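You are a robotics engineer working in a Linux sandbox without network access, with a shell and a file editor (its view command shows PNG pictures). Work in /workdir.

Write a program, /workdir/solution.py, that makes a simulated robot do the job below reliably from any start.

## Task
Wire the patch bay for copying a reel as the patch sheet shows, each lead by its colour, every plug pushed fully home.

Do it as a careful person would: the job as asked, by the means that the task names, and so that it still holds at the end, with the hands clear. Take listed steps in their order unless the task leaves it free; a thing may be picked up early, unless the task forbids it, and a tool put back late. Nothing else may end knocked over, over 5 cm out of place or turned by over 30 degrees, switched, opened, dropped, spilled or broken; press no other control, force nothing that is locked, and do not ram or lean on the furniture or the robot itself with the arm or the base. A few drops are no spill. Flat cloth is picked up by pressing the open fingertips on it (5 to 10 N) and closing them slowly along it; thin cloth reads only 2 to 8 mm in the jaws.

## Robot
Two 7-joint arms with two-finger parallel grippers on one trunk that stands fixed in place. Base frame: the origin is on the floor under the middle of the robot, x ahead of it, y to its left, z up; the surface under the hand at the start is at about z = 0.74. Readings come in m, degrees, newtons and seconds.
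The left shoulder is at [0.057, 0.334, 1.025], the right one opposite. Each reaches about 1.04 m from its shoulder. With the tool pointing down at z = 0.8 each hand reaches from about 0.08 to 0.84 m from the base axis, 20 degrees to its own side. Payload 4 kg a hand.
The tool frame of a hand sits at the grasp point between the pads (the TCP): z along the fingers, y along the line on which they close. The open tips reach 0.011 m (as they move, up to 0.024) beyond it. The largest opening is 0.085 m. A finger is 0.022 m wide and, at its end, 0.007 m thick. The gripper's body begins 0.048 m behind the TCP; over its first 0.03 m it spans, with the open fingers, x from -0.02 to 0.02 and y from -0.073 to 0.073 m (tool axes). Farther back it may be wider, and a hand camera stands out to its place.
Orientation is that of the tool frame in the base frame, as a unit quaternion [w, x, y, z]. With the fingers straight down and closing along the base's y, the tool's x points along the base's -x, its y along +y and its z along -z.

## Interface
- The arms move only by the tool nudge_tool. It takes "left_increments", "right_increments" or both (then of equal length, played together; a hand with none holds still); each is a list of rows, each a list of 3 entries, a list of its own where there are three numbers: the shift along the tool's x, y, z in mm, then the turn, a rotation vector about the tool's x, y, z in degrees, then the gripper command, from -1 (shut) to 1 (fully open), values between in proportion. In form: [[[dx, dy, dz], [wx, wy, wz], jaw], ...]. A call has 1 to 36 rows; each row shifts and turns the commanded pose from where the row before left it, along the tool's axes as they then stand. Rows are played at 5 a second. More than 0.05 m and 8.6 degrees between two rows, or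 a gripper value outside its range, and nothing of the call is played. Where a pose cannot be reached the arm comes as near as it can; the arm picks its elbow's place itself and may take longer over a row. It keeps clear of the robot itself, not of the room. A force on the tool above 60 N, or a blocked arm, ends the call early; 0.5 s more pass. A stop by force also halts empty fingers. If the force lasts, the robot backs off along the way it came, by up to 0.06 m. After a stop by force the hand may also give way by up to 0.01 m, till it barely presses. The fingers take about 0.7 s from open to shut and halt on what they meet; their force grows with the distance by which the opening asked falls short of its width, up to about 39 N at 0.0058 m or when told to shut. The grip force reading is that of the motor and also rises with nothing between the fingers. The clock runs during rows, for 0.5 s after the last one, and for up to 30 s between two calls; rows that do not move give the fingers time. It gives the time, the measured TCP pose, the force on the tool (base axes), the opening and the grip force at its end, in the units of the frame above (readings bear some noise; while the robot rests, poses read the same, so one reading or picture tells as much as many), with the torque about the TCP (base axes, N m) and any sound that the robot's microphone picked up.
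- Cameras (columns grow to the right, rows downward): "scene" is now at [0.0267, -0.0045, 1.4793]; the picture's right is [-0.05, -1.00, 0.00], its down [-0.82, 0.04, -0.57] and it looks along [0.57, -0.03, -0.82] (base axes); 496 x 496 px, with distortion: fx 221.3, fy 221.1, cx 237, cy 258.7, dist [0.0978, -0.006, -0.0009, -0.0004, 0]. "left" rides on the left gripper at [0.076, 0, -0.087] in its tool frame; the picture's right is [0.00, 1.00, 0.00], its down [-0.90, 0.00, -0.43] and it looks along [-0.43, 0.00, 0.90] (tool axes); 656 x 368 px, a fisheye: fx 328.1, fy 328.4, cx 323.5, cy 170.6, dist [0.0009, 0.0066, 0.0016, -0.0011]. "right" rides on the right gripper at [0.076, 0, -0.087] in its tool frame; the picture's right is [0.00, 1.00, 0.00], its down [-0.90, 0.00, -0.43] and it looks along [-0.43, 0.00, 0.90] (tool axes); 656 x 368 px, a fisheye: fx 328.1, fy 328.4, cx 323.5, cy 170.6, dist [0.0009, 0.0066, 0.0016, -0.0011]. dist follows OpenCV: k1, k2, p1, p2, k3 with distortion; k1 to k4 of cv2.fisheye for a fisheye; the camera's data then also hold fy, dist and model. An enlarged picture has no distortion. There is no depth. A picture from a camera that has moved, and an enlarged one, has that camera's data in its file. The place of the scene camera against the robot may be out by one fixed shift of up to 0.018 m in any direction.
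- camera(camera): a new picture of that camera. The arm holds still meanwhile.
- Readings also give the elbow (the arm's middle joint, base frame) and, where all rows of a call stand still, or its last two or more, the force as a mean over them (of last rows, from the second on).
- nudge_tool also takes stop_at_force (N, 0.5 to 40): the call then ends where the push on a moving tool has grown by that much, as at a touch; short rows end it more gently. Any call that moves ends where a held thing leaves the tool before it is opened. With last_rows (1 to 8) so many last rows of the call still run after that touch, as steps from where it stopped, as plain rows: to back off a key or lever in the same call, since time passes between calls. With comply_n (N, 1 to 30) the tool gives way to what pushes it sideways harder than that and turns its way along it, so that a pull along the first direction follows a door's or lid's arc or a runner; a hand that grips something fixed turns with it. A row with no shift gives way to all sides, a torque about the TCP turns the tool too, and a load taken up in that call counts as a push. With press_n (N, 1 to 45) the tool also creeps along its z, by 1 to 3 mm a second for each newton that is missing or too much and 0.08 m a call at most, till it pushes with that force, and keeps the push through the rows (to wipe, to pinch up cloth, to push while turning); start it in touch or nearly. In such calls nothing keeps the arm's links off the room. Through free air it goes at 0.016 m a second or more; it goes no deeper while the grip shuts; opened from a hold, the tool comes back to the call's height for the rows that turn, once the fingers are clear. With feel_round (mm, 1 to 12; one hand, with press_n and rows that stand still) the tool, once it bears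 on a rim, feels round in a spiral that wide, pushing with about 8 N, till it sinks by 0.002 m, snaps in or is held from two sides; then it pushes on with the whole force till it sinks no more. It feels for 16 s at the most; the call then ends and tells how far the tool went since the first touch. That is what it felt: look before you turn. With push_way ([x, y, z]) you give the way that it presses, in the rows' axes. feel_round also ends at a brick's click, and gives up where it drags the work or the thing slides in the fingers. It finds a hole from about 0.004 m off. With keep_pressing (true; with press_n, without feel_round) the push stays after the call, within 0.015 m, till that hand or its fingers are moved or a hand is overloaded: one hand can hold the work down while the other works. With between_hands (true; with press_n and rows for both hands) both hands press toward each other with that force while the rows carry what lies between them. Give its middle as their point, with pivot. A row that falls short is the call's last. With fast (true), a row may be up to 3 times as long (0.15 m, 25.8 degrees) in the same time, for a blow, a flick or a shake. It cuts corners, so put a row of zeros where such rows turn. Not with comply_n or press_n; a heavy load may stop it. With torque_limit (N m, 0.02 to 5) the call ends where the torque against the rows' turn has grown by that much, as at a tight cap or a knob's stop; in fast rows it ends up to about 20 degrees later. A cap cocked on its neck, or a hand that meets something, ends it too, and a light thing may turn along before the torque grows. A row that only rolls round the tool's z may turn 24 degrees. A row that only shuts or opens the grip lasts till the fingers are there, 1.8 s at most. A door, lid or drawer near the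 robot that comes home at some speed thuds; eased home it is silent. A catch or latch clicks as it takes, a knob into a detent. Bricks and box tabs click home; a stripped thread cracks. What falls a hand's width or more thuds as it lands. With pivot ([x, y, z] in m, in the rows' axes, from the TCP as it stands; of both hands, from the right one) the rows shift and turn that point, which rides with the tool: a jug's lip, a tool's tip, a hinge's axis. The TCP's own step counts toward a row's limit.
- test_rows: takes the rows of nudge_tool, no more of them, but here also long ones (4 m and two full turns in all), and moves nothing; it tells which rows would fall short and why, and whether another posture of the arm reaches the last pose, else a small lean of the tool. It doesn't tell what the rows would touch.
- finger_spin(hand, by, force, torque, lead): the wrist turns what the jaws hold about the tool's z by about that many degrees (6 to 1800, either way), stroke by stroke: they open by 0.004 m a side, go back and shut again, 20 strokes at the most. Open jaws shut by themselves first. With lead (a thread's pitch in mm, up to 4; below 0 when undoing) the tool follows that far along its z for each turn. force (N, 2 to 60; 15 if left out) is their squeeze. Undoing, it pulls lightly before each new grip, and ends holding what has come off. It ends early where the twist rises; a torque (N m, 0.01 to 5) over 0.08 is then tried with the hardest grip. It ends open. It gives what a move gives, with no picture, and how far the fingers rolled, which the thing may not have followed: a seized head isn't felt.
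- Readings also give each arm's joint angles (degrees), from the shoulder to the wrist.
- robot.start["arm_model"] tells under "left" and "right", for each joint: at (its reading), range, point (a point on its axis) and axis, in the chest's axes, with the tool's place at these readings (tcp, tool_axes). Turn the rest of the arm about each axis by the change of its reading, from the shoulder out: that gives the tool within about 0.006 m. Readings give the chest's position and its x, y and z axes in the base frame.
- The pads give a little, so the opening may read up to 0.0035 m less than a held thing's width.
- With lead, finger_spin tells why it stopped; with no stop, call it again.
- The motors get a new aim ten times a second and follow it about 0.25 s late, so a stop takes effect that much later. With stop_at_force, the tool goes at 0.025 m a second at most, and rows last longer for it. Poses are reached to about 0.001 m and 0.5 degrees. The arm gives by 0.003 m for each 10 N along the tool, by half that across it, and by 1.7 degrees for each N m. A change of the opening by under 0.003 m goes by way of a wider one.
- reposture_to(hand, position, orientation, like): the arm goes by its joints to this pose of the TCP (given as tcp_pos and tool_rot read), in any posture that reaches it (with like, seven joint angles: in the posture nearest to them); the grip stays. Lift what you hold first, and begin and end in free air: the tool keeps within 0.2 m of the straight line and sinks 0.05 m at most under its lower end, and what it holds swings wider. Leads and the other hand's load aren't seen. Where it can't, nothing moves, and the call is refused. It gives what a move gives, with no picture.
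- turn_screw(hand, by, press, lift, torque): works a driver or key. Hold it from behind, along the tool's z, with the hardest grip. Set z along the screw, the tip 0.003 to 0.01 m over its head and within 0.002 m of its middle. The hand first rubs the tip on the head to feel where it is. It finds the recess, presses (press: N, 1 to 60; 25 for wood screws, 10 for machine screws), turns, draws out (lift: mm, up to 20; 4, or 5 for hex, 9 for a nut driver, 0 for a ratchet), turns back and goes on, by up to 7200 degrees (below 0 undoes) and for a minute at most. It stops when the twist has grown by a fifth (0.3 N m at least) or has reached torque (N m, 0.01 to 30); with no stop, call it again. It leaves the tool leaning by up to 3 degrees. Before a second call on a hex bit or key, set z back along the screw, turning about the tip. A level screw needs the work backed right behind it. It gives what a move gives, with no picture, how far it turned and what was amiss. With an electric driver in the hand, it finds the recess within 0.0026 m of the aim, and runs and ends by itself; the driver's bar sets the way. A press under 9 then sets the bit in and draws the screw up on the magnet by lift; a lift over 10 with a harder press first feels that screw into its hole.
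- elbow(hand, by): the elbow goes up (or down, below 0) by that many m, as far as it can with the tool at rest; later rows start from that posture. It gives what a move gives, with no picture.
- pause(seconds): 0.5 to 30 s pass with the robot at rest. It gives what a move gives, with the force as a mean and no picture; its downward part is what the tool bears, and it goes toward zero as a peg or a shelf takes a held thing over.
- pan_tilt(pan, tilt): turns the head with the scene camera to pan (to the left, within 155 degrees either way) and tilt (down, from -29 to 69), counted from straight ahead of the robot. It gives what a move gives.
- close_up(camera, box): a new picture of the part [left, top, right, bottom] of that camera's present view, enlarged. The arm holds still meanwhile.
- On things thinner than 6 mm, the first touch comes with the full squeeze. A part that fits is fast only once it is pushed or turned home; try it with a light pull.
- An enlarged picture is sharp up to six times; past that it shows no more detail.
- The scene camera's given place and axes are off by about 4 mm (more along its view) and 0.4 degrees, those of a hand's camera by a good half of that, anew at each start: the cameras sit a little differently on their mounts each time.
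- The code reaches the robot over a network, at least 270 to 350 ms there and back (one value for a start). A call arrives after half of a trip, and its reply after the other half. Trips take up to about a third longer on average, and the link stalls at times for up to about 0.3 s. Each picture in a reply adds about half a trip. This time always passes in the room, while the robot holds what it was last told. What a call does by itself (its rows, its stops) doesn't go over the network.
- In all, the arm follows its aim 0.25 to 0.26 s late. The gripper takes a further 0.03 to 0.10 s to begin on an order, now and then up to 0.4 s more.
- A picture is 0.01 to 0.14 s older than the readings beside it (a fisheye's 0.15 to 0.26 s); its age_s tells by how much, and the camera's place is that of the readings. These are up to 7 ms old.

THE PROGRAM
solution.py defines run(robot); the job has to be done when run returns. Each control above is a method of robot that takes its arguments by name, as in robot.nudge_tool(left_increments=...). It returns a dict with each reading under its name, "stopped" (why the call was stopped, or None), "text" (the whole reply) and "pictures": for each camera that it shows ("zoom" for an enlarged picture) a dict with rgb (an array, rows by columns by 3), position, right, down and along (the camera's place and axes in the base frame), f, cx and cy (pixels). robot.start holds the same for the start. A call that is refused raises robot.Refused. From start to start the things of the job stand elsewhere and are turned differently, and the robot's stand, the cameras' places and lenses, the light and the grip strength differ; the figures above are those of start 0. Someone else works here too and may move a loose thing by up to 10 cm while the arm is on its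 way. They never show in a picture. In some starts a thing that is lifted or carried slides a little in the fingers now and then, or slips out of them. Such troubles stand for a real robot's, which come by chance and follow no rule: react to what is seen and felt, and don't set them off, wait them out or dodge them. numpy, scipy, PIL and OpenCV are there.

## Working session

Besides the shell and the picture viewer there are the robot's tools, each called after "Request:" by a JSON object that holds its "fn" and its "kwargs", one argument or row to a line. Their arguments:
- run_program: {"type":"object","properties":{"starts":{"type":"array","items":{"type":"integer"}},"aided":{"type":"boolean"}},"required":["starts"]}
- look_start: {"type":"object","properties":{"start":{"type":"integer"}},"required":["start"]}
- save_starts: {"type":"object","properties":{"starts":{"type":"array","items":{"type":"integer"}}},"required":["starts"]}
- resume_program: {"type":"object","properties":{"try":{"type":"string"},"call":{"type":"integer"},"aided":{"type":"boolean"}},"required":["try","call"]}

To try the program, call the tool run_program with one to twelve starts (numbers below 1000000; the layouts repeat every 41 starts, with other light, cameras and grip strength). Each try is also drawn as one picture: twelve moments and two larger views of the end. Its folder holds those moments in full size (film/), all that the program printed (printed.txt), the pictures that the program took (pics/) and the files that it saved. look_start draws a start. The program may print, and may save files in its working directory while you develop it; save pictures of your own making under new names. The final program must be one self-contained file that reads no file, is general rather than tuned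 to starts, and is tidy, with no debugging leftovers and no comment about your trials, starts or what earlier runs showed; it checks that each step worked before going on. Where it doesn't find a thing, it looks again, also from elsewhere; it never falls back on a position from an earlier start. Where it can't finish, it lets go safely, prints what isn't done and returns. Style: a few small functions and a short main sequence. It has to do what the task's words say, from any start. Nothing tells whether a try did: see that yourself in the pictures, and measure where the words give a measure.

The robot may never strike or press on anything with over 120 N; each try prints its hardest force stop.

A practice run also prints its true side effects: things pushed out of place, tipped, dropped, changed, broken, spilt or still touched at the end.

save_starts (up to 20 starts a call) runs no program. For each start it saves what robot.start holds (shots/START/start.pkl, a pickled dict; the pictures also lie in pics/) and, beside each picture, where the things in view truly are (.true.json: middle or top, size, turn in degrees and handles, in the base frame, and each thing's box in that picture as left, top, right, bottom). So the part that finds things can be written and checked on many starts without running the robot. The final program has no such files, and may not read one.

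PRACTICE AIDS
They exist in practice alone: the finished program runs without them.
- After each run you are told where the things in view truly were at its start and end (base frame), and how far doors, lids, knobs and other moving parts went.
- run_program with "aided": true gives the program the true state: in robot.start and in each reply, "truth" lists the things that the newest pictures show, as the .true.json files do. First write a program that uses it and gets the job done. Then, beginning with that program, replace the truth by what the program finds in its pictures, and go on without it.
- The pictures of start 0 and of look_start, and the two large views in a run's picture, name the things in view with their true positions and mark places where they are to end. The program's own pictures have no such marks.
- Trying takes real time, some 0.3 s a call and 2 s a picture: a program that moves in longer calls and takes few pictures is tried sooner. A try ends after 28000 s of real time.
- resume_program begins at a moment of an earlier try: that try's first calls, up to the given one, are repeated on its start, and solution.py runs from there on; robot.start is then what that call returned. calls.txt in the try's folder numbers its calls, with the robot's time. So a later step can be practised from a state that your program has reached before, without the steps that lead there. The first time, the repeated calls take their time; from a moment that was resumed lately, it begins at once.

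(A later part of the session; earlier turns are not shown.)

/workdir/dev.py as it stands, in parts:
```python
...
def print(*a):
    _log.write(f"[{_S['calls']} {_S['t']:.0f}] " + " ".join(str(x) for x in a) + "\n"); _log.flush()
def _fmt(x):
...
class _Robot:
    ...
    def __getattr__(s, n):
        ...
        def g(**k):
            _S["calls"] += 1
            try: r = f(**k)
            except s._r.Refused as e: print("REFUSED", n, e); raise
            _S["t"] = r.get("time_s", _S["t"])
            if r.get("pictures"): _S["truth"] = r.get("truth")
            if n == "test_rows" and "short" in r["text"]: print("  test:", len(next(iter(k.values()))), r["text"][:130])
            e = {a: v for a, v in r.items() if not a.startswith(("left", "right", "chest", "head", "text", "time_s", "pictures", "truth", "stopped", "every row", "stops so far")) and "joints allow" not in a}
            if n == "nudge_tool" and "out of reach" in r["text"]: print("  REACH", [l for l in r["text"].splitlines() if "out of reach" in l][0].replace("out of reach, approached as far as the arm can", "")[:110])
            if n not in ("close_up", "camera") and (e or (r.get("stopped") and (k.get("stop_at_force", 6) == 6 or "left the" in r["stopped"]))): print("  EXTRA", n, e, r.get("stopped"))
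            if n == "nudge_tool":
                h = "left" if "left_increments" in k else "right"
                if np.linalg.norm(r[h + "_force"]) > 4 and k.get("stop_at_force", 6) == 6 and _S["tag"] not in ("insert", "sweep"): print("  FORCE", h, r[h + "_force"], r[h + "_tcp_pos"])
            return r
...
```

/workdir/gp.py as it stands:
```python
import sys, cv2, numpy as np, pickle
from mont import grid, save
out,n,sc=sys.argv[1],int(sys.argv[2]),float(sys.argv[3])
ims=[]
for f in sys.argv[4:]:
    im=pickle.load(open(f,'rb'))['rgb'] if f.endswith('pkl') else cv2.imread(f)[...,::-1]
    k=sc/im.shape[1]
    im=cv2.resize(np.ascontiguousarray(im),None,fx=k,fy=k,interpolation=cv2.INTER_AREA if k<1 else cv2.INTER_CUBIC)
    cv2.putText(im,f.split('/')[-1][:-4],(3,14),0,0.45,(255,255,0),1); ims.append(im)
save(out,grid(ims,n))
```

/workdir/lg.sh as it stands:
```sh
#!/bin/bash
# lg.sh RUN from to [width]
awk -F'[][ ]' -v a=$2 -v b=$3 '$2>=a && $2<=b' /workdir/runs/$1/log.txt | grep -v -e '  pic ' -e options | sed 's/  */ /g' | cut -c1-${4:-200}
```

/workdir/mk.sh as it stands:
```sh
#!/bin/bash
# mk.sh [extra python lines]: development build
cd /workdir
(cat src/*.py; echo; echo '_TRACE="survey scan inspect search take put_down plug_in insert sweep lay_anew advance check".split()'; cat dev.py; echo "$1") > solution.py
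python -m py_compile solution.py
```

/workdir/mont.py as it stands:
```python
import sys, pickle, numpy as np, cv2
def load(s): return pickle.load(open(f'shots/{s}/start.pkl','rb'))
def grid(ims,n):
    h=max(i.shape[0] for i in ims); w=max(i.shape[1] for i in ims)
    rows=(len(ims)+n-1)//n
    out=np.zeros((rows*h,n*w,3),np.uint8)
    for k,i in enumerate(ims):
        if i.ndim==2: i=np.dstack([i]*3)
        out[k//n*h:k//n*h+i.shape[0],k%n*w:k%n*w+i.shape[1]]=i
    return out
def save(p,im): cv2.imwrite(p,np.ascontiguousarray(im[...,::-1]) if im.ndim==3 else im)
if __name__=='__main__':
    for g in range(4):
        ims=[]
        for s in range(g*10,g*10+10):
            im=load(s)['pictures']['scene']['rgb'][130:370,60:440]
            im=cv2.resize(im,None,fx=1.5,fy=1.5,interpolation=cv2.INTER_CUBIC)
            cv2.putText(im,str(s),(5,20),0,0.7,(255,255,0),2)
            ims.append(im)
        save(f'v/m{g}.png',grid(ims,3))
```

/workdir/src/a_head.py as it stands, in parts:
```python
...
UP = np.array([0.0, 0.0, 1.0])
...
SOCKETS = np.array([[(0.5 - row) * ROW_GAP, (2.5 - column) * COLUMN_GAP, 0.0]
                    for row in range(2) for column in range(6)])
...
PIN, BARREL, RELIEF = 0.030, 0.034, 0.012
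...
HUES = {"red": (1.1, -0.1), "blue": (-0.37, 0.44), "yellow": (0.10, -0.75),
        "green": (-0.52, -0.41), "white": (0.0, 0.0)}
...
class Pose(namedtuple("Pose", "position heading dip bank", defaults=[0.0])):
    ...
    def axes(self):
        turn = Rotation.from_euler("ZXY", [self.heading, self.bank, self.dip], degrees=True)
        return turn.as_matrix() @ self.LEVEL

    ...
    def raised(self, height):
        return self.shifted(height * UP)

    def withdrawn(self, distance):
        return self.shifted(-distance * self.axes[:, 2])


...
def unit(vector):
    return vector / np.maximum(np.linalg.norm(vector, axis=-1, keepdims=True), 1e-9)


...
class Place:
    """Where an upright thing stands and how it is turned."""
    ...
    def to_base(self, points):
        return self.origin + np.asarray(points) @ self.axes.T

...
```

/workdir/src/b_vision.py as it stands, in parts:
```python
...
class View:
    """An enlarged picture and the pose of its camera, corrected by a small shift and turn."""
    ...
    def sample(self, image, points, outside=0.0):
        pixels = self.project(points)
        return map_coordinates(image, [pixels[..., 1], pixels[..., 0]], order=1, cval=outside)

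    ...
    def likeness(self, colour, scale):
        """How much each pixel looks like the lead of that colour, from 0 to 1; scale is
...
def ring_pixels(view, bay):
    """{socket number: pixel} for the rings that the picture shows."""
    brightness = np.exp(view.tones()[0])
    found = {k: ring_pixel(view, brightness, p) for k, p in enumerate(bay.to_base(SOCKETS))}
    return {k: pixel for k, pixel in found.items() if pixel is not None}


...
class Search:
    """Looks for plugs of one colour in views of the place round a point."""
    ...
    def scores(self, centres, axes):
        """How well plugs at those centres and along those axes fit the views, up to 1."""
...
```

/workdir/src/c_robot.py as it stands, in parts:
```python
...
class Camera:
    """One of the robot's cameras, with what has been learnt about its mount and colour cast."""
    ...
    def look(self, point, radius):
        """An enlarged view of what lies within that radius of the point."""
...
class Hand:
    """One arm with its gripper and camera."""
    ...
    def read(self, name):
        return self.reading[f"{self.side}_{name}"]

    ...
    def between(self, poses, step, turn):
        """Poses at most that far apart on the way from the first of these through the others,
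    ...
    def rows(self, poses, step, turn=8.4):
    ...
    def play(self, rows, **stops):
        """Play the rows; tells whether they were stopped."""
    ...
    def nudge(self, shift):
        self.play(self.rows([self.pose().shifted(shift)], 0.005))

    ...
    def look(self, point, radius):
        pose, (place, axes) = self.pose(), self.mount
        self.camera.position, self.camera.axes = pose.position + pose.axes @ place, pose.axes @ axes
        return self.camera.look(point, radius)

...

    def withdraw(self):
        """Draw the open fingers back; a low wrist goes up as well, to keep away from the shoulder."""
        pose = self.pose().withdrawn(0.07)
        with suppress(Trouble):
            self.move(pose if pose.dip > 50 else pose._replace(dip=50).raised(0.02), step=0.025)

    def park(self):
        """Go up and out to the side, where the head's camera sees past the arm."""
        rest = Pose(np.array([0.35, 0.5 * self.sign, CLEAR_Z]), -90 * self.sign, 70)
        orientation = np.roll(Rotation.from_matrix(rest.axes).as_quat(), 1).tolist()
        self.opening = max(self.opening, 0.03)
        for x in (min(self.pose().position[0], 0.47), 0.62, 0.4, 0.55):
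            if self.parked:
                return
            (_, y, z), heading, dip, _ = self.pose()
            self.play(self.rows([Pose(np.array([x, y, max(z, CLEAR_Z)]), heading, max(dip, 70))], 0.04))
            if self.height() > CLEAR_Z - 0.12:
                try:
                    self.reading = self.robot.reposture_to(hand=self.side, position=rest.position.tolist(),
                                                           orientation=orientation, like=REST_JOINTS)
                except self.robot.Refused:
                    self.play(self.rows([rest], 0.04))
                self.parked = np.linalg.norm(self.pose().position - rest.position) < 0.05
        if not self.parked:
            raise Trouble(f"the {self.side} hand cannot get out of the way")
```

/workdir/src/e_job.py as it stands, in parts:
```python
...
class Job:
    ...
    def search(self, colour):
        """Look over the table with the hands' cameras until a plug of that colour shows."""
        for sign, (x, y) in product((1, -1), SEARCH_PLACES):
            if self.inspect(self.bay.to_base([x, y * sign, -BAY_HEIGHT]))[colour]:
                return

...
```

```bash
cd /workdir && ./lg.sh 026_start12 296 374 230; ls runs/026_start12/ | head -30; ls runs/026_start12/film; grep -n -E '^ *36[2-9]' runs/026_start12/calls.txt | cut -c1-250
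```

```text
[298 620] > advance [red]
[298 620] > inspect [[0.5793 0.1602 0.7475]]
[302 628] < inspect {red: [P([0.5779 0.1609 0.7475] h115 d-0 s0.96 e[-1, 1, -1])]} cpu 1.1
[303 628] > take [left, G(P([0.5779 0.1609 0.7475] h115 d-0 s0.96 e[-1, 1, -1]) open 0.022 tilt -78 along 0.0 bank 7), red]
[310 641] grip left 0.0 0.0151 28.7 ([0.5765 0.1567 0.7674] h-65 d102) [-0.1, 0.0, -0.2] [0.3914, 0.2457, 1.267] [ 15 55 -19 79 34 59 16]
[310 641] > plug_in [left, T(10 h175), red]
[313 656] elbow [0.0465, -0.0911, 1.0152] [0.1057, -0.0608, 1.1733] [ 0. -0.1 -0.2] [ 85 69 56 104 -48 -26 -21]
[314 659] > insert [left, T(10 h175)]
[318 666] peck (0.0, 0.007, 0.0) -4.9 [-0.1, 0.7, 1.2]
[319 666] rings [-0.5 -0.2 0. ]
[324 673] peck (0.0, 0.0, 0.0) -0.2 [-0.8, -0.3, 1.3]
[329 679] peck (0.0018, 0.0, 0.0) 0.1 [0.4, 0.9, 0.5]
[334 685] peck (-0.0018, 0.0, 0.0) -0.0 [0.0, -0.2, 1.9]
[337 690] peck (0.0, 0.0015, 0.0) 0.3 [-0.2, -0.4, 1.1]
[342 696] peck (0.0, -0.0015, 0.0) 0.0 [0.5, -0.2, 1.4]
[347 702] peck (0.0036, 0.0, 0.0) -0.1 [0.4, -0.1, 0.9]
[352 710] peck (-0.0036, 0.0, 0.0) -8.8 [0.3, -1.1, 0.9]
[354 712] push 39.7 [-1.8, 1.4, 5.4] 
[355 713] push 39.5 [-3.8, 2.3, 10.8] 
[356 714] push 38.6 [-4.2, 3.7, 15.3] 
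[357 715] push 37.5 [-3.6, 2.8, 19.0] 
[358 716] push 36.2 [-3.2, 1.1, 22.4] 
[359 718] push 33.4 [0.5, 1.5, 21.3] 
[360 718] push 29.2 [4.0, -0.5, 20.6] 
[361 720] push 24.0 [6.9, -1.9, 17.2] 
[362 721] EXTRA nudge_tool {'heard': 'snap'} None
[362 721] push 17.9 [2.9, -1.2, 16.9] snap
[363 722] home 17.9 snap
[364 723] grip left 0.026 0.0255 0.1 ([ 0.6552 -0.0602 0.8082] h-4 d11) [0.4, 1.1, 0.4] [0.125, -0.0809, 1.0768] [ 82 82 50 98 -56 -33 -23]
[365 725] FORCE left [22.1, 0.2, 0.9] [0.5955, -0.0482, 0.8354]
[365 725] > scan []
[366 727] EXTRA nudge_tool {} stopped in row 6 (left hand): the force on the tool passed its limit at 73 N (the readings are from after the stop); the commanded pose is now the measured one
[371 737] > advance [green]
[371 737] > inspect [[ 0.6324 -0.2484 0.7475]]
001_survey_s.pkl
002_survey_l.pkl
003_survey_l.pkl
004_survey_l.pkl
005_survey_l.pkl
006_survey_l.pkl
007_survey_l.pkl
008_survey_r.pkl
009_survey_r.pkl
010_survey_r.pkl
011_survey_r.pkl
012_survey_r.pkl
013_survey_r.pkl
014_survey_s.pkl
015_scan_s.pkl
016_scan_s.pkl
017_scan_s.pkl
018_inspect_r.pkl
019_inspect_r.pkl
020_take_r.pkl
021_insert_r.pkl
022_scan_s.pkl
023_scan_s.pkl
024_scan_s.pkl
025_inspect_r.pkl
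026_inspect_r.pkl
027_take_r.pkl
028_insert_r.pkl
029_scan_s.pkl
030_scan_s.pkl
00_0s.png
01_34s.png
02_72s.png
03_118s.png
04_174s.png
05_259s.png
06_367s.png
07_516s.png
08_711s.png
09_833s.png
10_975s.png
11_1097s.png
362:362 720.6 s nudge_tool
363:363 721.7 s nudge_tool
364:364 723.3 s nudge_tool
365:365 725.1 s nudge_tool
366:366 727.1 s nudge_tool
367:367 729.6 s nudge_tool
368:368 737.2 s reposture_to
369:369 737.5 s close_up
```

View /workdir/runs/026_start12/film.png

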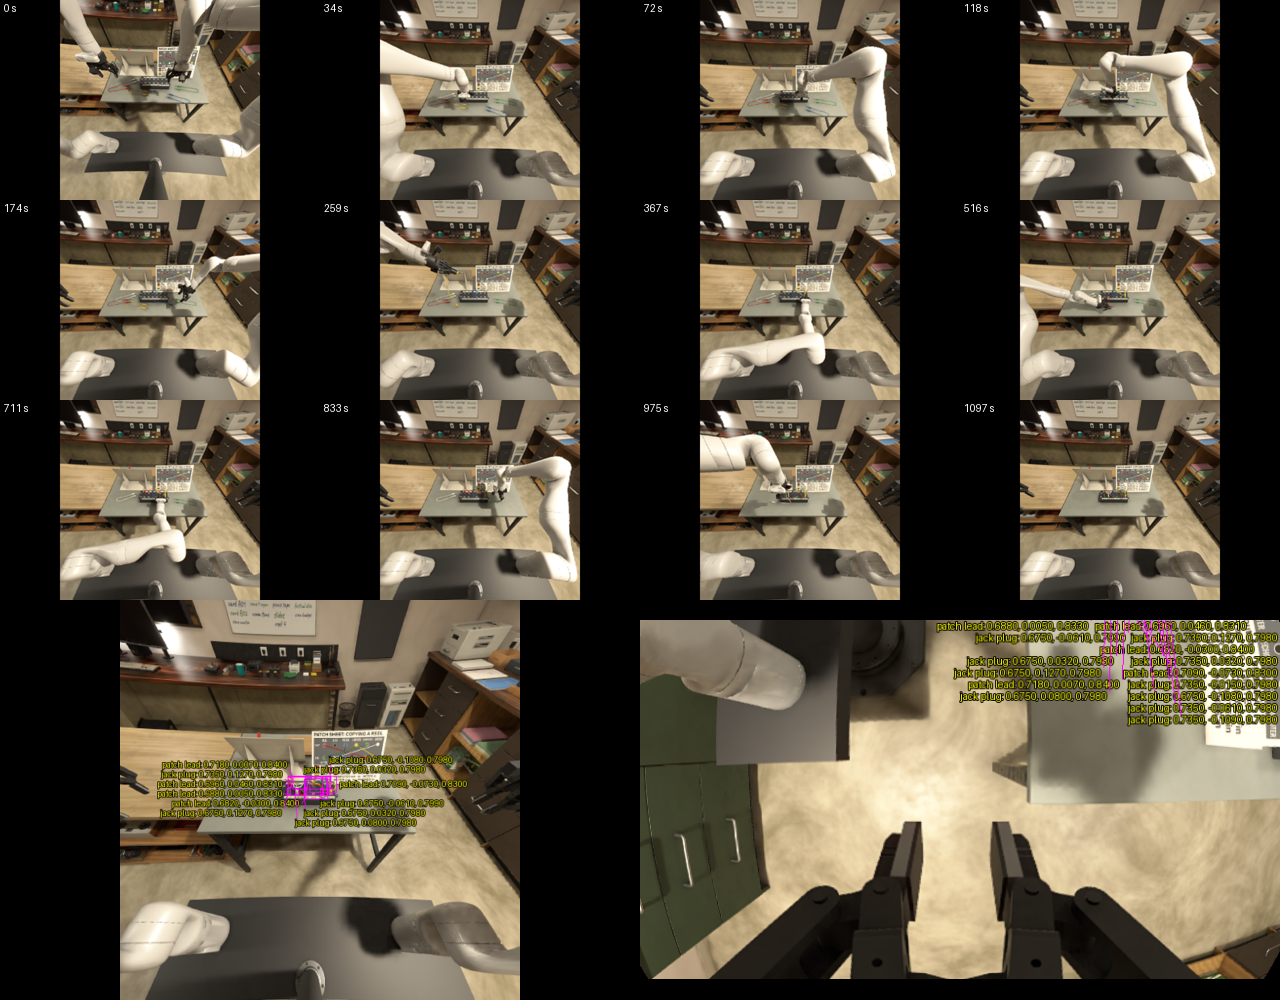

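```bash
cd /workdir && cat pic.py; grep -n 'pic ' runs/026_start12/log.txt | awk -F'[][ ]' '$2>290 && $2<375' | head -20; ls runs/026_start12/pics | wc -l; ls runs/026_start12/pics | sed -n '1,8p'
```

```text
"""pic.py RUN:call[:kind] ... -> names of the last picture of that kind before the call"""
import sys,re
for a in sys.argv[1:]:
    run,call,*kind=a.split(':'); kind=kind[0] if kind else 'scan'; got=[]
    for l in open(f'runs/{run}/log.txt'):
        m=re.match(r'\[(\d+) \d+\] +pic (\S+)',l)
        if m and int(m[1])<=int(call) and kind in m[2]: got.append(m[2])
    print(f'runs/{run}/{got[-3 if kind=="scan" else -1]}.pkl')
193:[296 620]   pic 059_scan_s
194:[297 620]   pic 060_scan_s
195:[298 620]   pic 061_scan_s
198:[300 625]   pic 062_inspect_l
199:[302 628]   pic 063_inspect_l
203:[305 633]   pic 064_take_l
209:[319 666]   pic 065_insert_l
233:[369 737]   pic 066_scan_s
234:[370 737]   pic 067_scan_s
235:[371 737]   pic 068_scan_s
238:[373 743]   pic 069_inspect_r
204
000_left.json
000_left.png
000_right.json
000_right.png
000_scene.json
000_scene.png
002_left.json
002_left.png
```

```bash
cd /workdir && R=runs/026_start12; python gp.py v/a.png 2 640 $R/059_scan_s.pkl $R/064_take_l.pkl $R/065_insert_l.pkl $R/066_scan_s.pkl
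```

```text
(no output)
```

View /workdir/v/a.png

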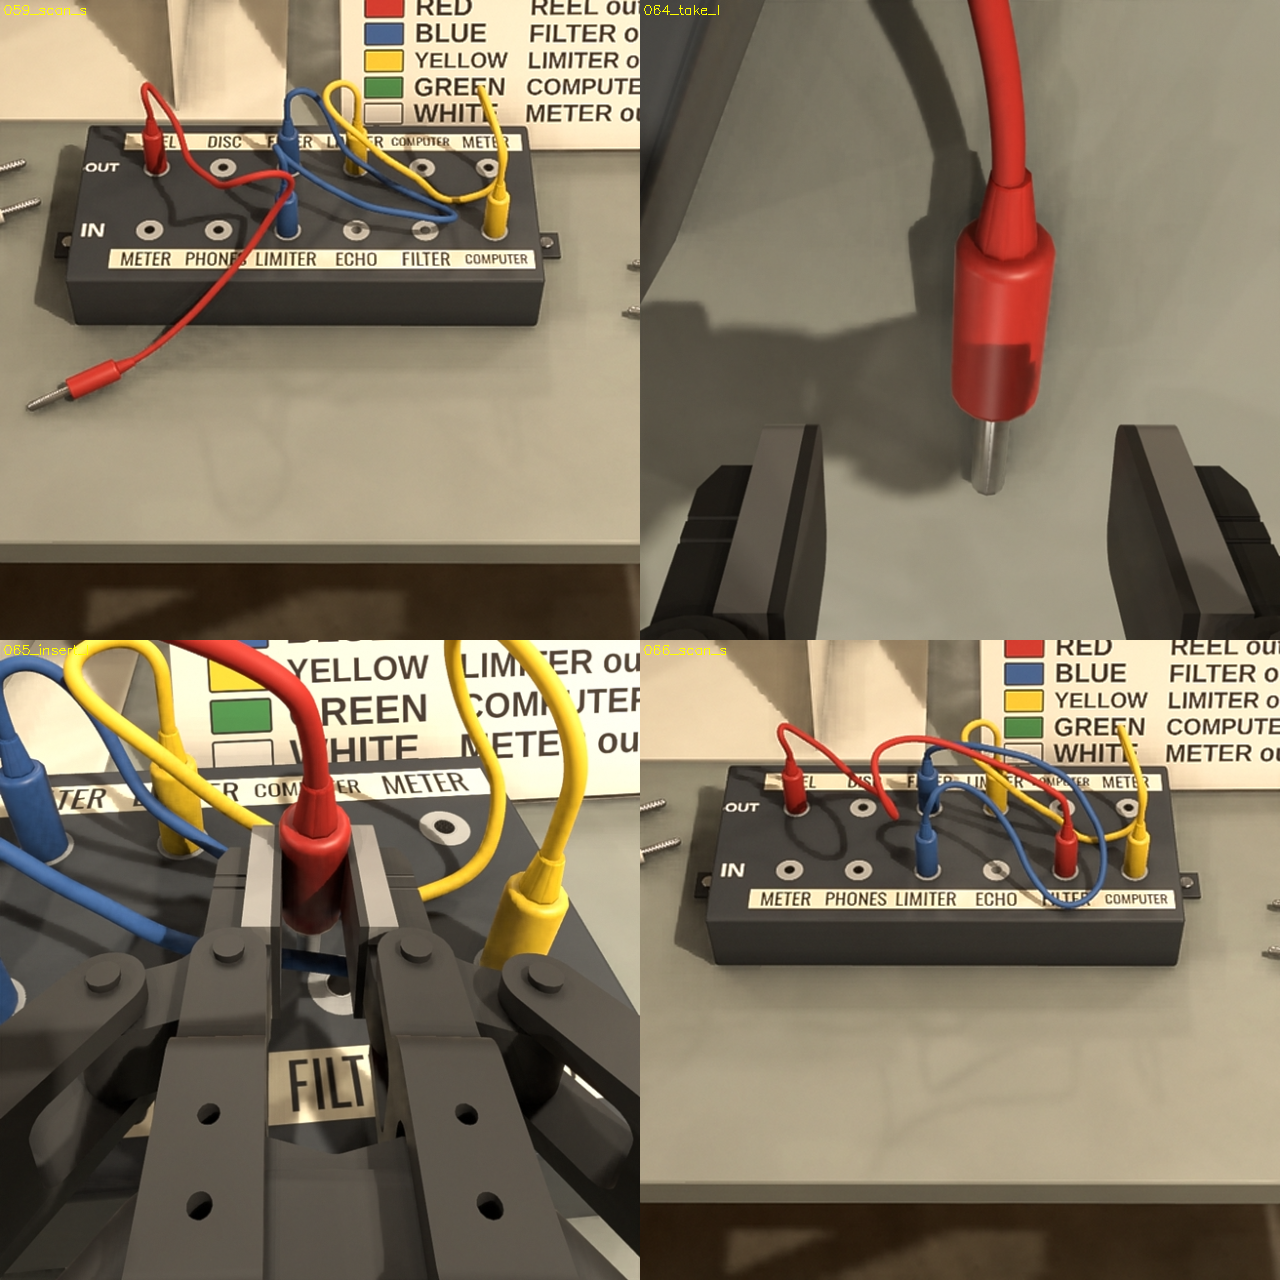

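```bash
cd /workdir && R=runs/026_start8; grep 'pic ' $R/log.txt | awk -F'[][ ]' '$2>612 && $2<775' | tr '\n' ' '; ./lg.sh 026_start8 634 770 130 | grep -v -e push
```

```text
[613 1164]   pic 105_scan_s [614 1164]   pic 106_scan_s [615 1164]   pic 107_scan_s [617 1169]   pic 108_inspect_r [619 1171]   pic 109_inspect_r [623 1183]   pic 110_inspect_l [625 1184]   pic 111_inspect_l [628 1190]   pic 112_take_l [642 1234]   pic 113_insert_l [673 1277]   pic 114_insert_l [701 1324]   pic 115_insert_l [725 1366]   pic 116_insert_l [749 1407]   pic 117_insert_l [767 1442]   pic 118_scan_s [768 1442]   pic 119_scan_s [769 1442]   pic 120_scan_s [771 1447]   pic 121_inspect_l [773 1449]   pic 122_inspect_l [638 1228] > insert [left, T(7 h175)]
[641 1234] peck (0.0, 0.007, 0.0) -1.8 [-1.0, 0.1, 1.2]
[642 1234] rings [-0. 0.3 0. ]
[646 1240] peck (0.0, 0.0, 0.0) -11.5 [-1.0, 0.3, 1.1]
[655 1252] home 32.6 
[656 1253] grip left 0.021 0.0208 0.0 ([ 0.511 -0.018 0.8228] h175 d122) [-0.4, 0.1, 0.8] [0.2864, 0.1691, 1.3411] [ 36 42 -19 106
[660 1258] grip left 0.0 0.0149 30.0 ([ 0.511 -0.0188 0.8279] h175 d120) [-0.5, 2.0, 0.2] [0.2886, 0.1765, 1.3437] [ 35 41 -21 105
[667 1266] home 36.8 
[672 1277] peck (0.0, 0.007, 0.0) -0.3 [-0.8, 0.2, 1.0]
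[673 1277] > sweep [left, ([ 0.5113 -0.0185 0.853 ] h175 d120), 7, 0]
[678 1291] peck (0.0, 0.0, 0.0) -0.3 [-0.5, 0.0, 0.7]
[683 1298] peck (0.0018, 0.0, 0.0) -11.6 [-0.2, 3.4, 5.5]
[690 1307] home 36.4 
[691 1309] grip left 0.021 0.0207 0.0 ([ 0.5101 -0.0185 0.8266] h175 d122) [-0.5, -0.8, -0.6] [0.2852, 0.1707, 1.3396] [ 37 41 -18
[695 1313] grip left 0.0 0.0151 29.1 ([ 0.5112 -0.0187 0.8292] h175 d120) [-0.3, 1.8, 0.4] [0.2877, 0.1783, 1.3417] [ 35 41 -20 10
[700 1324] peck (0.0, 0.007, 0.0) 1.4 [-0.3, 0.1, 0.5]
[701 1324] > sweep [left, ([ 0.5113 -0.0185 0.8547] h175 d120), 7, 35]
[707 1340] peck (0.0, 0.0, 0.0) -11.8 [0.1, 1.7, 5.0]
[714 1348] home 37.6 
[715 1350] grip left 0.021 0.0202 0.1 ([ 0.5112 -0.0184 0.8277] h175 d121) [-0.5, -0.9, 0.0] [0.281, 0.1718, 1.3432] [ 36 41 -18 1
[719 1354] grip left 0.0 0.015 29.9 ([ 0.5121 -0.0183 0.8282] h175 d120) [-0.9, 0.9, -0.7] [0.29, 0.175, 1.3453] [ 35 41 -20 104 7
[724 1366] peck (0.0, 0.007, 0.0) 0.9 [0.9, 0.9, 0.4]
[725 1366] > sweep [left, ([ 0.5113 -0.0185 0.8542] h175 d120), 7, -35]
[731 1381] peck (0.0, 0.0, 0.0) -10.5 [-1.6, 2.7, 4.6]
[738 1389] home 37.8 
[739 1392] grip left 0.021 0.0204 0.0 ([ 0.5118 -0.0182 0.8281] h175 d121) [0.1, -0.4, 0.5] [0.2817, 0.1727, 1.3458] [ 36 41 -18 1
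[743 1396] grip left 0.0 0.0147 30.0 ([ 0.5108 -0.0181 0.8285] h175 d120) [-0.6, -0.4, -0.3] [0.2861, 0.1722, 1.3457] [ 36 41 -19 
[748 1407] peck (0.0, 0.007, 0.0) 0.4 [-0.7, -0.7, 0.4]
[749 1407] > sweep [left, ([ 0.5113 -0.0185 0.8537] h175 d120), 7, 0]
[756 1424] peck (0.0, 0.0, 0.0) -12.0 [1.5, 2.4, 5.3]
[760 1429] EXTRA nudge_tool {'heard': 'snap'} None
[762 1431] home 33.6 snap
[763 1433] grip left 0.026 0.0255 0.2 ([ 0.5114 -0.0181 0.8235] h175 d121) [-0.4, -1.0, -0.6] [0.2838, 0.1678, 1.3437] [ 37 41 -18
[764 1434] > scan []
[769 1442] > advance [white]
[769 1442] > inspect [[0.4475 0.2081 0.7475]]
```

```bash
cd /workdir && R=runs/026_start8; python gp.py v/a.png 3 460 $R/105_scan_s.pkl $R/114_insert_l.pkl $R/115_insert_l.pkl $R/116_insert_l.pkl $R/117_insert_l.pkl $R/118_scan_s.pkl
```

```text
(no output)
```

View /workdir/v/a.png

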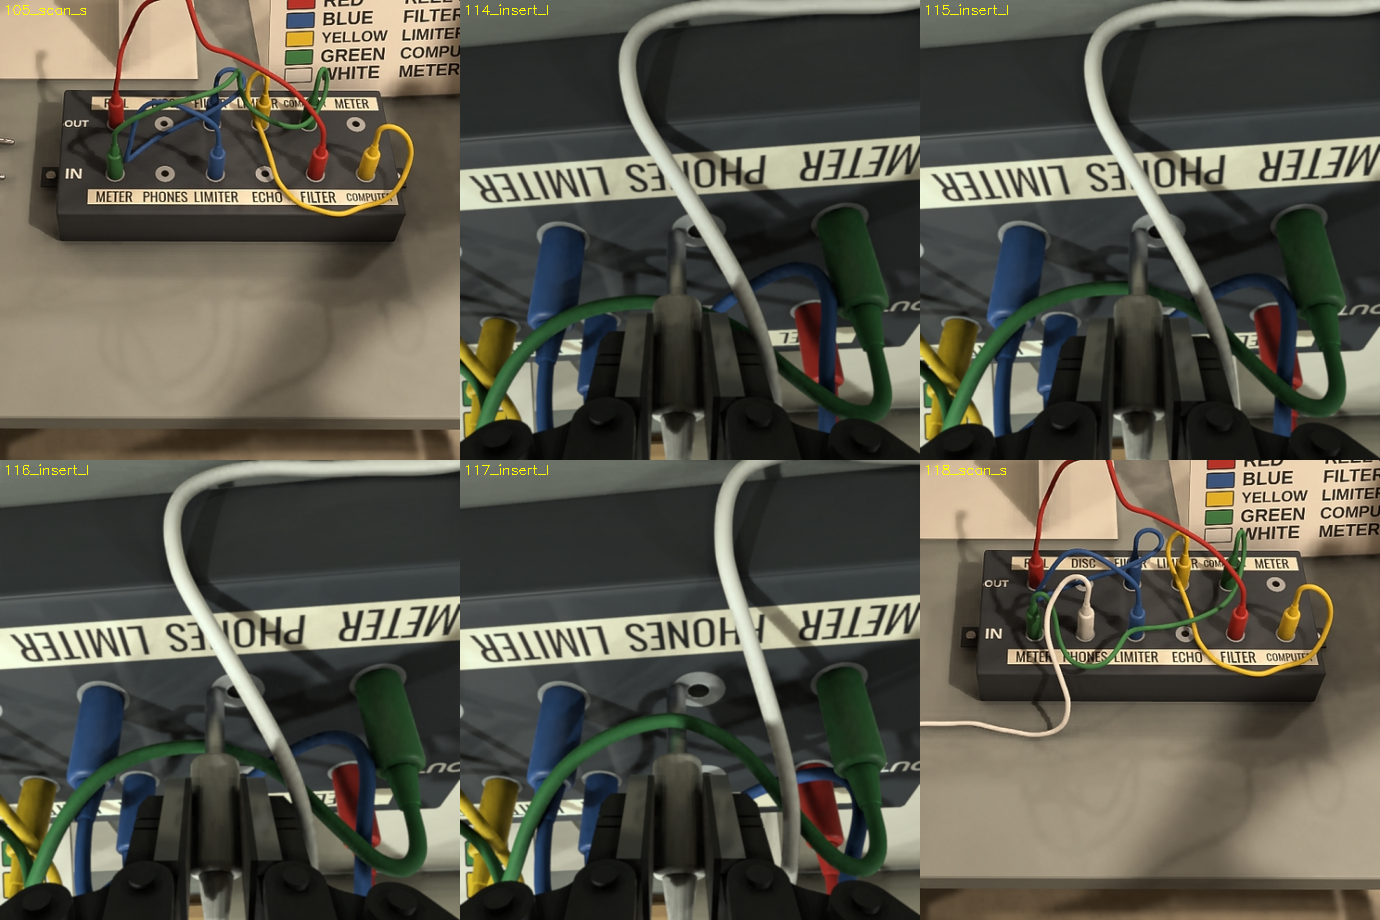

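```bash
cd /workdir && cp -r src old26 && cat > exp_hook.py <<'E'
def run(robot):
    robot = _Robot(robot)
    hand = Hand(robot, "left"); hand.opening = 0.026
    head = Camera(robot, "scene")
    start = hand.pose(); tipp = start.position + 0.02 * start.axes[:, 2]
    def snap(tag):
        _S["tag"] = tag
        hand.look(hand.pose().position, 0.06); head.look(tipp, 0.09)
        print(tag, _fmt(hand.pose()), hand.read("force"), hand.read("wrist_torque"))
    snap("a")
    goal = start.withdrawn(0.07)._replace(dip=50).raised(0.02)
    for k, pose in enumerate(hand.between([start, goal], 0.015, 30)):
        stopped = hand.play(hand.rows([pose], 0.025), stop_at_force=5)
        snap(f"b{k}")
        if stopped: break
E
./mk.sh "$(cat exp_hook.py)"
```

```text
(no output)
```

Request:
{"fn": "resume_program", "kwargs": {
  "try": "026_start12",
  "call": 364,
  "aided": true
}}

```text
start 12: the program ran to its end; ended at 729 s after 8 calls; force stops 0; side effects: dub lead blue is still touched; picture: runs/027_start12/film.png
truly, at the start (base frame, m): patch lead middle [0.624, 0.443, 0.745]; jack plug middle [0.629, 0.305, 0.747], turned -175.0 degrees; jack plug middle [0.668, 0.329, 0.748], turned -149.0 degrees; patch lead middle [0.492, -0.26, 0.743]; jack plug middle [0.518, -0.132, 0.747], turned -5.0 degrees; jack plug middle [0.559, -0.148, 0.747], turned 117.0 degrees; patch lead middle [0.587, 0.241, 0.743]; jack plug middle [0.547, 0.117, 0.747], turned 141.0 degrees; jack plug middle [0.591, 0.11, 0.747], turned 156.0 degrees; patch lead middle [0.628, -0.371, 0.743]; jack plug middle [0.632, -0.24, 0.747], turned 155.0 degrees; jack plug middle [0.675, -0.248, 0.747], turned 76.0 degrees; patch lead middle [0.697, 0.378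, 0.743]; jack plug middle [0.728, 0.252, 0.747], turned 152.0 degrees; jack plug middle [0.768, 0.268, 0.747], turned 84.0 degrees
truly, at the end (base frame, m): patch lead middle [0.695, 0.045, 0.864]; jack plug middle [0.735, 0.126, 0.798], turned 150.0 degrees; jack plug middle [0.675, -0.061, 0.798], turned -103.0 degrees; patch lead middle [0.693, -0.016, 0.82]; jack plug middle [0.735, 0.033, 0.798], turned 10.0 degrees; jack plug middle [0.675, 0.032, 0.798], turned -16.0 degrees; patch lead middle [0.711, -0.067, 0.84]; jack plug middle [0.735, -0.015, 0.798], turned -178.0 degrees; jack plug middle [0.675, -0.108, 0.798], turned -145.0 degrees; patch lead middle [0.628, -0.371, 0.743]; jack plug middle [0.632, -0.24, 0.747], turned 155.0 degrees; jack plug middle [0.675, -0.248, 0.747], turned 76.0 degrees; patch lead middle [0.697, 0.378, 0.743]; jack plug middle [0.728, 0.252, 0.748], turned 115.0 degrees; jack plug middle [0.768, 0.268, 0.747], turned 93.0 degrees; patch sheet middle [0.897, -0.214, 0.873], turned -90.0 degrees
```

```bash
cd /workdir; R=runs/027_start12; grep -v pic $R/log.txt | cut -c1-220; python gp.py v/a.png 2 600 $R/*.pkl
```

```text
[5 725] a ([ 0.6557 -0.0594  0.8083] h-4 d11) [0.5, -0.5, 0.3] [0.01, 0.0, 0.03]
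[8 728] b0 ([ 0.646  -0.0578  0.8088] h-4 d16) [-0.8, 0.3, 2.1] [-0.02, -0.05, -0.01]
```

View /workdir/v/a.png

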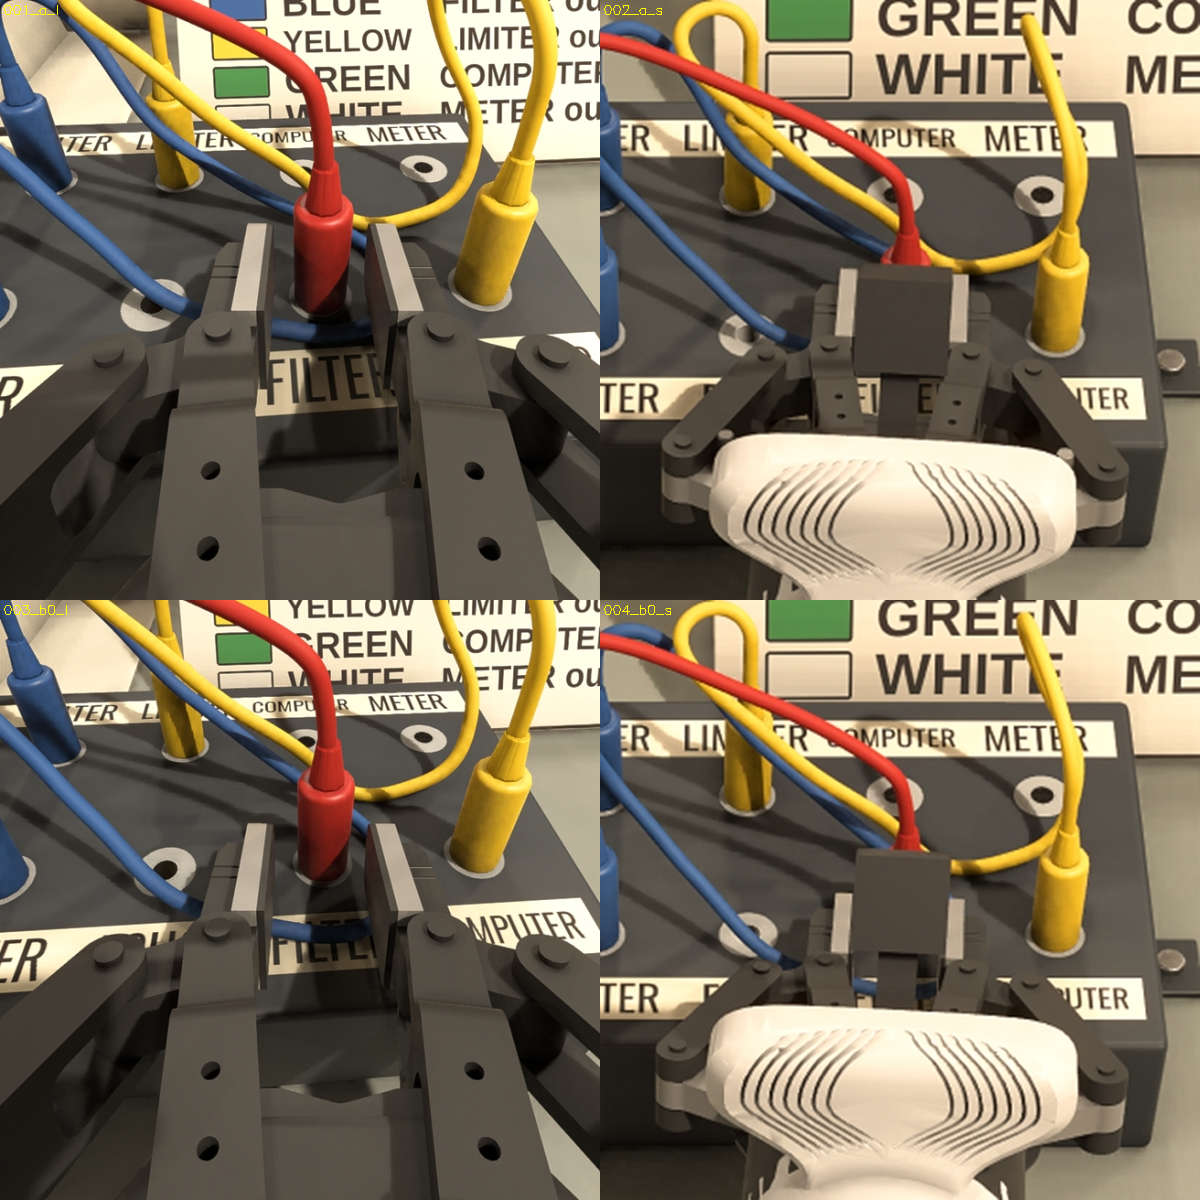

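```bash
cd /workdir && python - <<'P'
import re
p='src/c_robot.py'; s=open(p).read()
old=s[s.index('    def withdraw(self):'):s.index('    def park(self):')]
new='''    def withdraw(self):
        """Lift the open fingers off the cords and draw them back, giving way if one catches.
        A low wrist goes up as well, to keep away from the shoulder."""
        back = self.pose().withdrawn(0.07).raised(0.025)
        back = back._replace(dip=max(back.dip, 50))
        for force in (5, 5, 12, 25):
            way = [self.pose().raised(0.012), back, back.raised(0.07)]
            if not self.play(self.rows(way, 0.025), stop_at_force=force):
                return
            self.nudge(0.012 * unit(np.array(self.read("force"))))

'''
s=s.replace(old,new); open(p,'w').write(s)
P
cat > exp_hook.py <<'E'
def run(robot):
    robot = _Robot(robot)
    hand = Hand(robot, "left"); hand.opening = 0.026
    head = Camera(robot, "scene")
    start = hand.pose(); tipp = start.position + 0.02 * start.axes[:, 2]
    def snap(tag):
        _S["tag"] = tag
        hand.look(hand.pose().position, 0.06); head.look(tipp, 0.09)
        print(tag, _fmt(hand.pose()), hand.read("force"), hand.read("wrist_torque"))
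    hand.withdraw(); snap("a")
    hand.park(); snap("b")
E
./mk.sh "$(cat exp_hook.py)"; sed -i 's/k.get("stop_at_force", 6) == 6/k.get("stop_at_force", 6) in (5, 6, 12)/g' dev.py; ./mk.sh "$(cat exp_hook.py)"
```

```text
(no output)
```

Request:
{"fn": "resume_program", "kwargs": {
  "try": "026_start12",
  "call": 364,
  "aided": true
}}

```text
start 12: the program ran to its end; ended at 750 s after 12 calls; force stops 0; side effects: none; picture: runs/028_start12/film.png
truly, at the start (base frame, m): patch lead middle [0.624, 0.443, 0.745]; jack plug middle [0.629, 0.305, 0.747], turned -175.0 degrees; jack plug middle [0.668, 0.329, 0.748], turned -149.0 degrees; patch lead middle [0.492, -0.26, 0.743]; jack plug middle [0.518, -0.132, 0.747], turned -5.0 degrees; jack plug middle [0.559, -0.148, 0.747], turned 117.0 degrees; patch lead middle [0.587, 0.241, 0.743]; jack plug middle [0.547, 0.117, 0.747], turned 141.0 degrees; jack plug middle [0.591, 0.11, 0.747], turned 156.0 degrees; patch lead middle [0.628, -0.371, 0.743]; jack plug middle [0.632, -0.24, 0.747], turned 155.0 degrees; jack plug middle [0.675, -0.248, 0.747], turned 76.0 degrees; patch lead middle [0.697, 0.378, 0.743]; jack plug middle [0.728, 0.252, 0.747], turned 152.0 degrees; jack plug middle [0.768, 0.268, 0.747], turned 84.0 degrees
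truly, at the end (base frame, m): patch lead middle [0.695, 0.045, 0.864]; jack plug middle [0.735, 0.126, 0.798], turned 150.0 degrees; jack plug middle [0.675, -0.061, 0.798], turned -102.0 degrees; patch lead middle [0.69, -0.019, 0.822]; jack plug middle [0.735, 0.032, 0.798], turned 8.0 degrees; jack plug middle [0.675, 0.032, 0.798], turned -16.0 degrees; patch lead middle [0.711, -0.067, 0.84]; jack plug middle [0.735, -0.015, 0.798], turned -178.0 degrees; jack plug middle [0.675, -0.108, 0.798], turned -145.0 degrees; patch lead middle [0.628, -0.371, 0.743]; jack plug middle [0.632, -0.24, 0.747], turned 155.0 degrees; jack plug middle [0.675, -0.248, 0.747], turned 76.0 degrees; patch lead middle [0.697, 0.378, 0.743]; jack plug middle [0.728, 0.252, 0.748], turned 115.0 degrees; jack plug middle [0.768, 0.268, 0.747], turned 93.0 degrees
```

```bash
cd /workdir; R=runs/028_start12; grep -v pic $R/log.txt | cut -c1-220; python gp.py v/a.png 4 350 $R/*.pkl
```

```text
[4 729]   EXTRA nudge_tool {} stopped in row 5 (left hand): the force on the tool changed by as much as was asked; the commanded pose now lies on the row's line, as far along as the tool got
[8 736] a ([ 0.5871 -0.0527  0.9175] h-5 d50) [-0.1, 0.9, 0.3] [-0.02, -0.02, 0.02]
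[12 749] b ([0.3505 0.5002 1.0993] h-90 d70) [-0.7, -0.3, 0.0] [-0.03, 0.03, -0.03]
```

View /workdir/v/a.png

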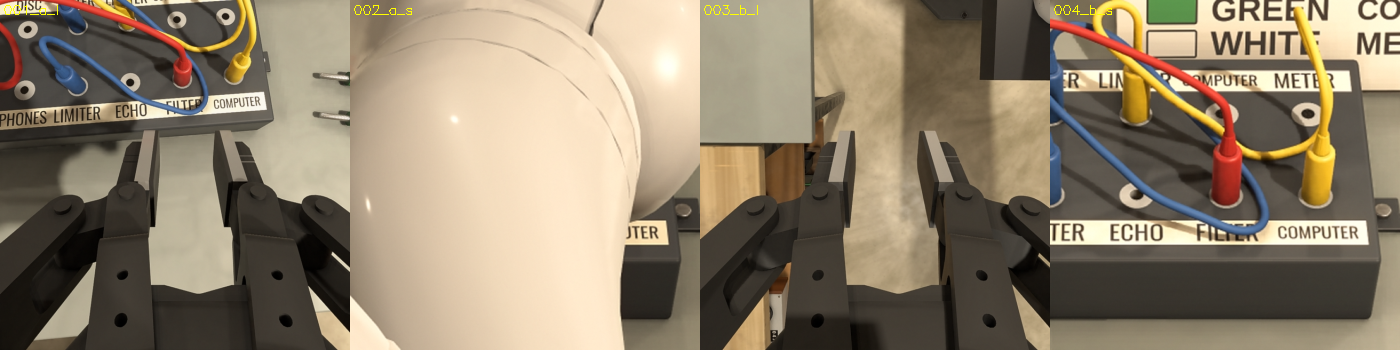

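```bash
cd /workdir && cat off.py; cat > t15.py <<'E'
import sys,glob,pickle,re
src=''.join(open(f).read() for f in sorted(glob.glob('src/*.py'))); exec(src)
W={0:'red',10:'red',2:'blue',8:'blue',3:'yellow',11:'yellow',4:'green',6:'green',5:'white',7:'white'}
rows=[]
for run in sorted(glob.glob('runs/026_*')):
    log=open(run+'/log.txt').read()
    m=re.search(r'cal Place\(\[([^]]*)\] (\S+)\)',log); bay=Place(*map(float,m[1].split()),float(m[2]))
    files=sorted(glob.glob(run+'/*_scan_s.pkl'))[::3]
    for f in files:
        p=pickle.load(open(f,'rb')); v=View(p,p['correction'],p['grey'])
        T=np.array([t['centre'] for t in p['truth'] if t['name']=='jack plug'])
        rings=ring_pixels(v,bay)
        S={c:Search([v],c,bay.origin) for c in HUES}
        for k,c in W.items():
            s=bay.to_base(SOCKETS[k]); filled=(np.linalg.norm(T-s-[0,0,0.008],axis=1)<0.004).any()
            barrel=s+np.linspace(0.004,0.03,8)[:,None,None]*UP+np.array([-0.004,0,0.004])[:,None]*[0,1,0]
            fill=v.sample(S[c].likeness[0],barrel).mean()
            sc=[float(S[c].scores(s+(BARREL/2+h)*UP,-UP)) for h in (0,0.006,0.012)]
            rows.append((k,filled,fill,sc[0],k in rings,sc[1],f))
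print(p['rgb'].shape,v.f)
pickle.dump(rows,open('t15.pkl','wb'))
for k in W:
    for fl in (1,0):
        R=[r for r in rows if r[0]==k and r[1]==fl]; a=np.array([r[2:6] for r in R],float)
        print(k,W[k],'in ' if fl else 'out',len(R),'fill',np.round(np.percentile(a[:,0],[0,10,50,90,100]),2),'score',np.round(np.percentile(a[:,1],[0,10,50,90,100]),2),'ring',a[:,2].mean().round(2), 'higher better',(a[:,3]>a[:,1]).mean().round(2))
E
python t15.py
```

```text
import pickle,glob,sys,time
exec(''.join(open(f).read() for f in sorted(glob.glob('/workdir/src/*.py'))))
np.set_printoptions(suppress=True,precision=4,linewidth=200)
from mont import grid,save
def V(f):
    f=glob.glob(f+'*.pkl')[0] if not f.endswith('pkl') else f
    p=pickle.load(open(f,'rb')); return View(p,p['correction'],p['grey'])
def truth(v): return np.array([t['centre'] for t in v.picture['truth'] or [] if t['name']=='jack plug']).reshape(-1,3)
(496, 496, 3) 985.9
0 red in  51 fill [0.52 0.63 0.8  1.   1.  ] score [0.53 0.59 0.69 0.84 0.88] ring 0.73 higher better 0.04
0 red out 60 fill [0. 0. 0. 0. 0.] score [0. 0. 0. 0. 0.] ring 1.0 higher better 0.0
10 red in  43 fill [0.35 0.86 1.   1.   1.  ] score [0.52 0.62 0.78 0.86 0.87] ring 0.81 higher better 0.0
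10 red out 68 fill [0. 0. 0. 0. 0.] score [0. 0. 0. 0. 0.] ring 1.0 higher better 0.0
2 blue in  93 fill [0.24 0.55 0.99 1.   1.  ] score [0.15 0.22 0.48 0.72 0.87] ring 0.2 higher better 0.02
2 blue out 18 fill [0. 0. 0. 0. 0.] score [0. 0. 0. 0. 0.] ring 1.0 higher better 0.0
8 blue in  82 fill [0.48 0.76 1.   1.   1.  ] score [0.4  0.69 0.82 0.85 0.89] ring 0.77 higher better 0.01
8 blue out 29 fill [0.   0.   0.   0.02 0.28] score [-0.11 -0.02  0.    0.    0.05] ring 1.0 higher better 0.24
3 yellow in  89 fill [0.34 0.62 1.   1.   1.  ] score [0.37 0.51 0.69 0.82 0.9 ] ring 0.51 higher better 0.1
3 yellow out 22 fill [0. 0. 0. 0. 0.] score [0. 0. 0. 0. 0.] ring 0.95 higher better 0.0
11 yellow in  78 fill [0.53 1.   1.   1.   1.  ] score [0.66 0.77 0.87 0.89 0.9 ] ring 0.91 higher better 0.0
11 yellow out 33 fill [0. 0. 0. 0. 0.] score [0. 0. 0. 0. 0.] ring 1.0 higher better 0.0
4 green in  49 fill [0.22 0.48 0.65 1.   1.  ] score [0.2  0.44 0.61 0.8  0.89] ring 0.29 higher better 0.06
4 green out 62 fill [0. 0. 0. 0. 0.] score [0. 0. 0. 0. 0.] ring 0.94 higher better 0.0
6 green in  39 fill [0.56 1.   1.   1.   1.  ] score [0.7  0.72 0.86 0.89 0.89] ring 0.82 higher better 0.0
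6 green out 72 fill [0. 0. 0. 0. 0.] score [0. 0. 0. 0. 0.] ring 1.0 higher better 0.0
5 white in  8 fill [0.19 0.36 0.5  0.76 0.81] score [-0.03 -0.01  0.09  0.29  0.41] ring 0.5 higher better 0.0
5 white out 103 fill [0.26 0.36 0.59 0.68 0.69] score [-0.11 -0.03  0.04  0.19  0.21] ring 0.92 higher better 0.03
7 white in  18 fill [0.94 0.98 1.   1.   1.  ] score [0.36 0.44 0.59 0.65 0.67] ring 0.83 higher better 0.0
7 white out 93 fill [0.21 0.25 0.26 0.33 0.33] score [-0.11 -0.1  -0.08 -0.    0.16] ring 1.0 higher better 0.0
```

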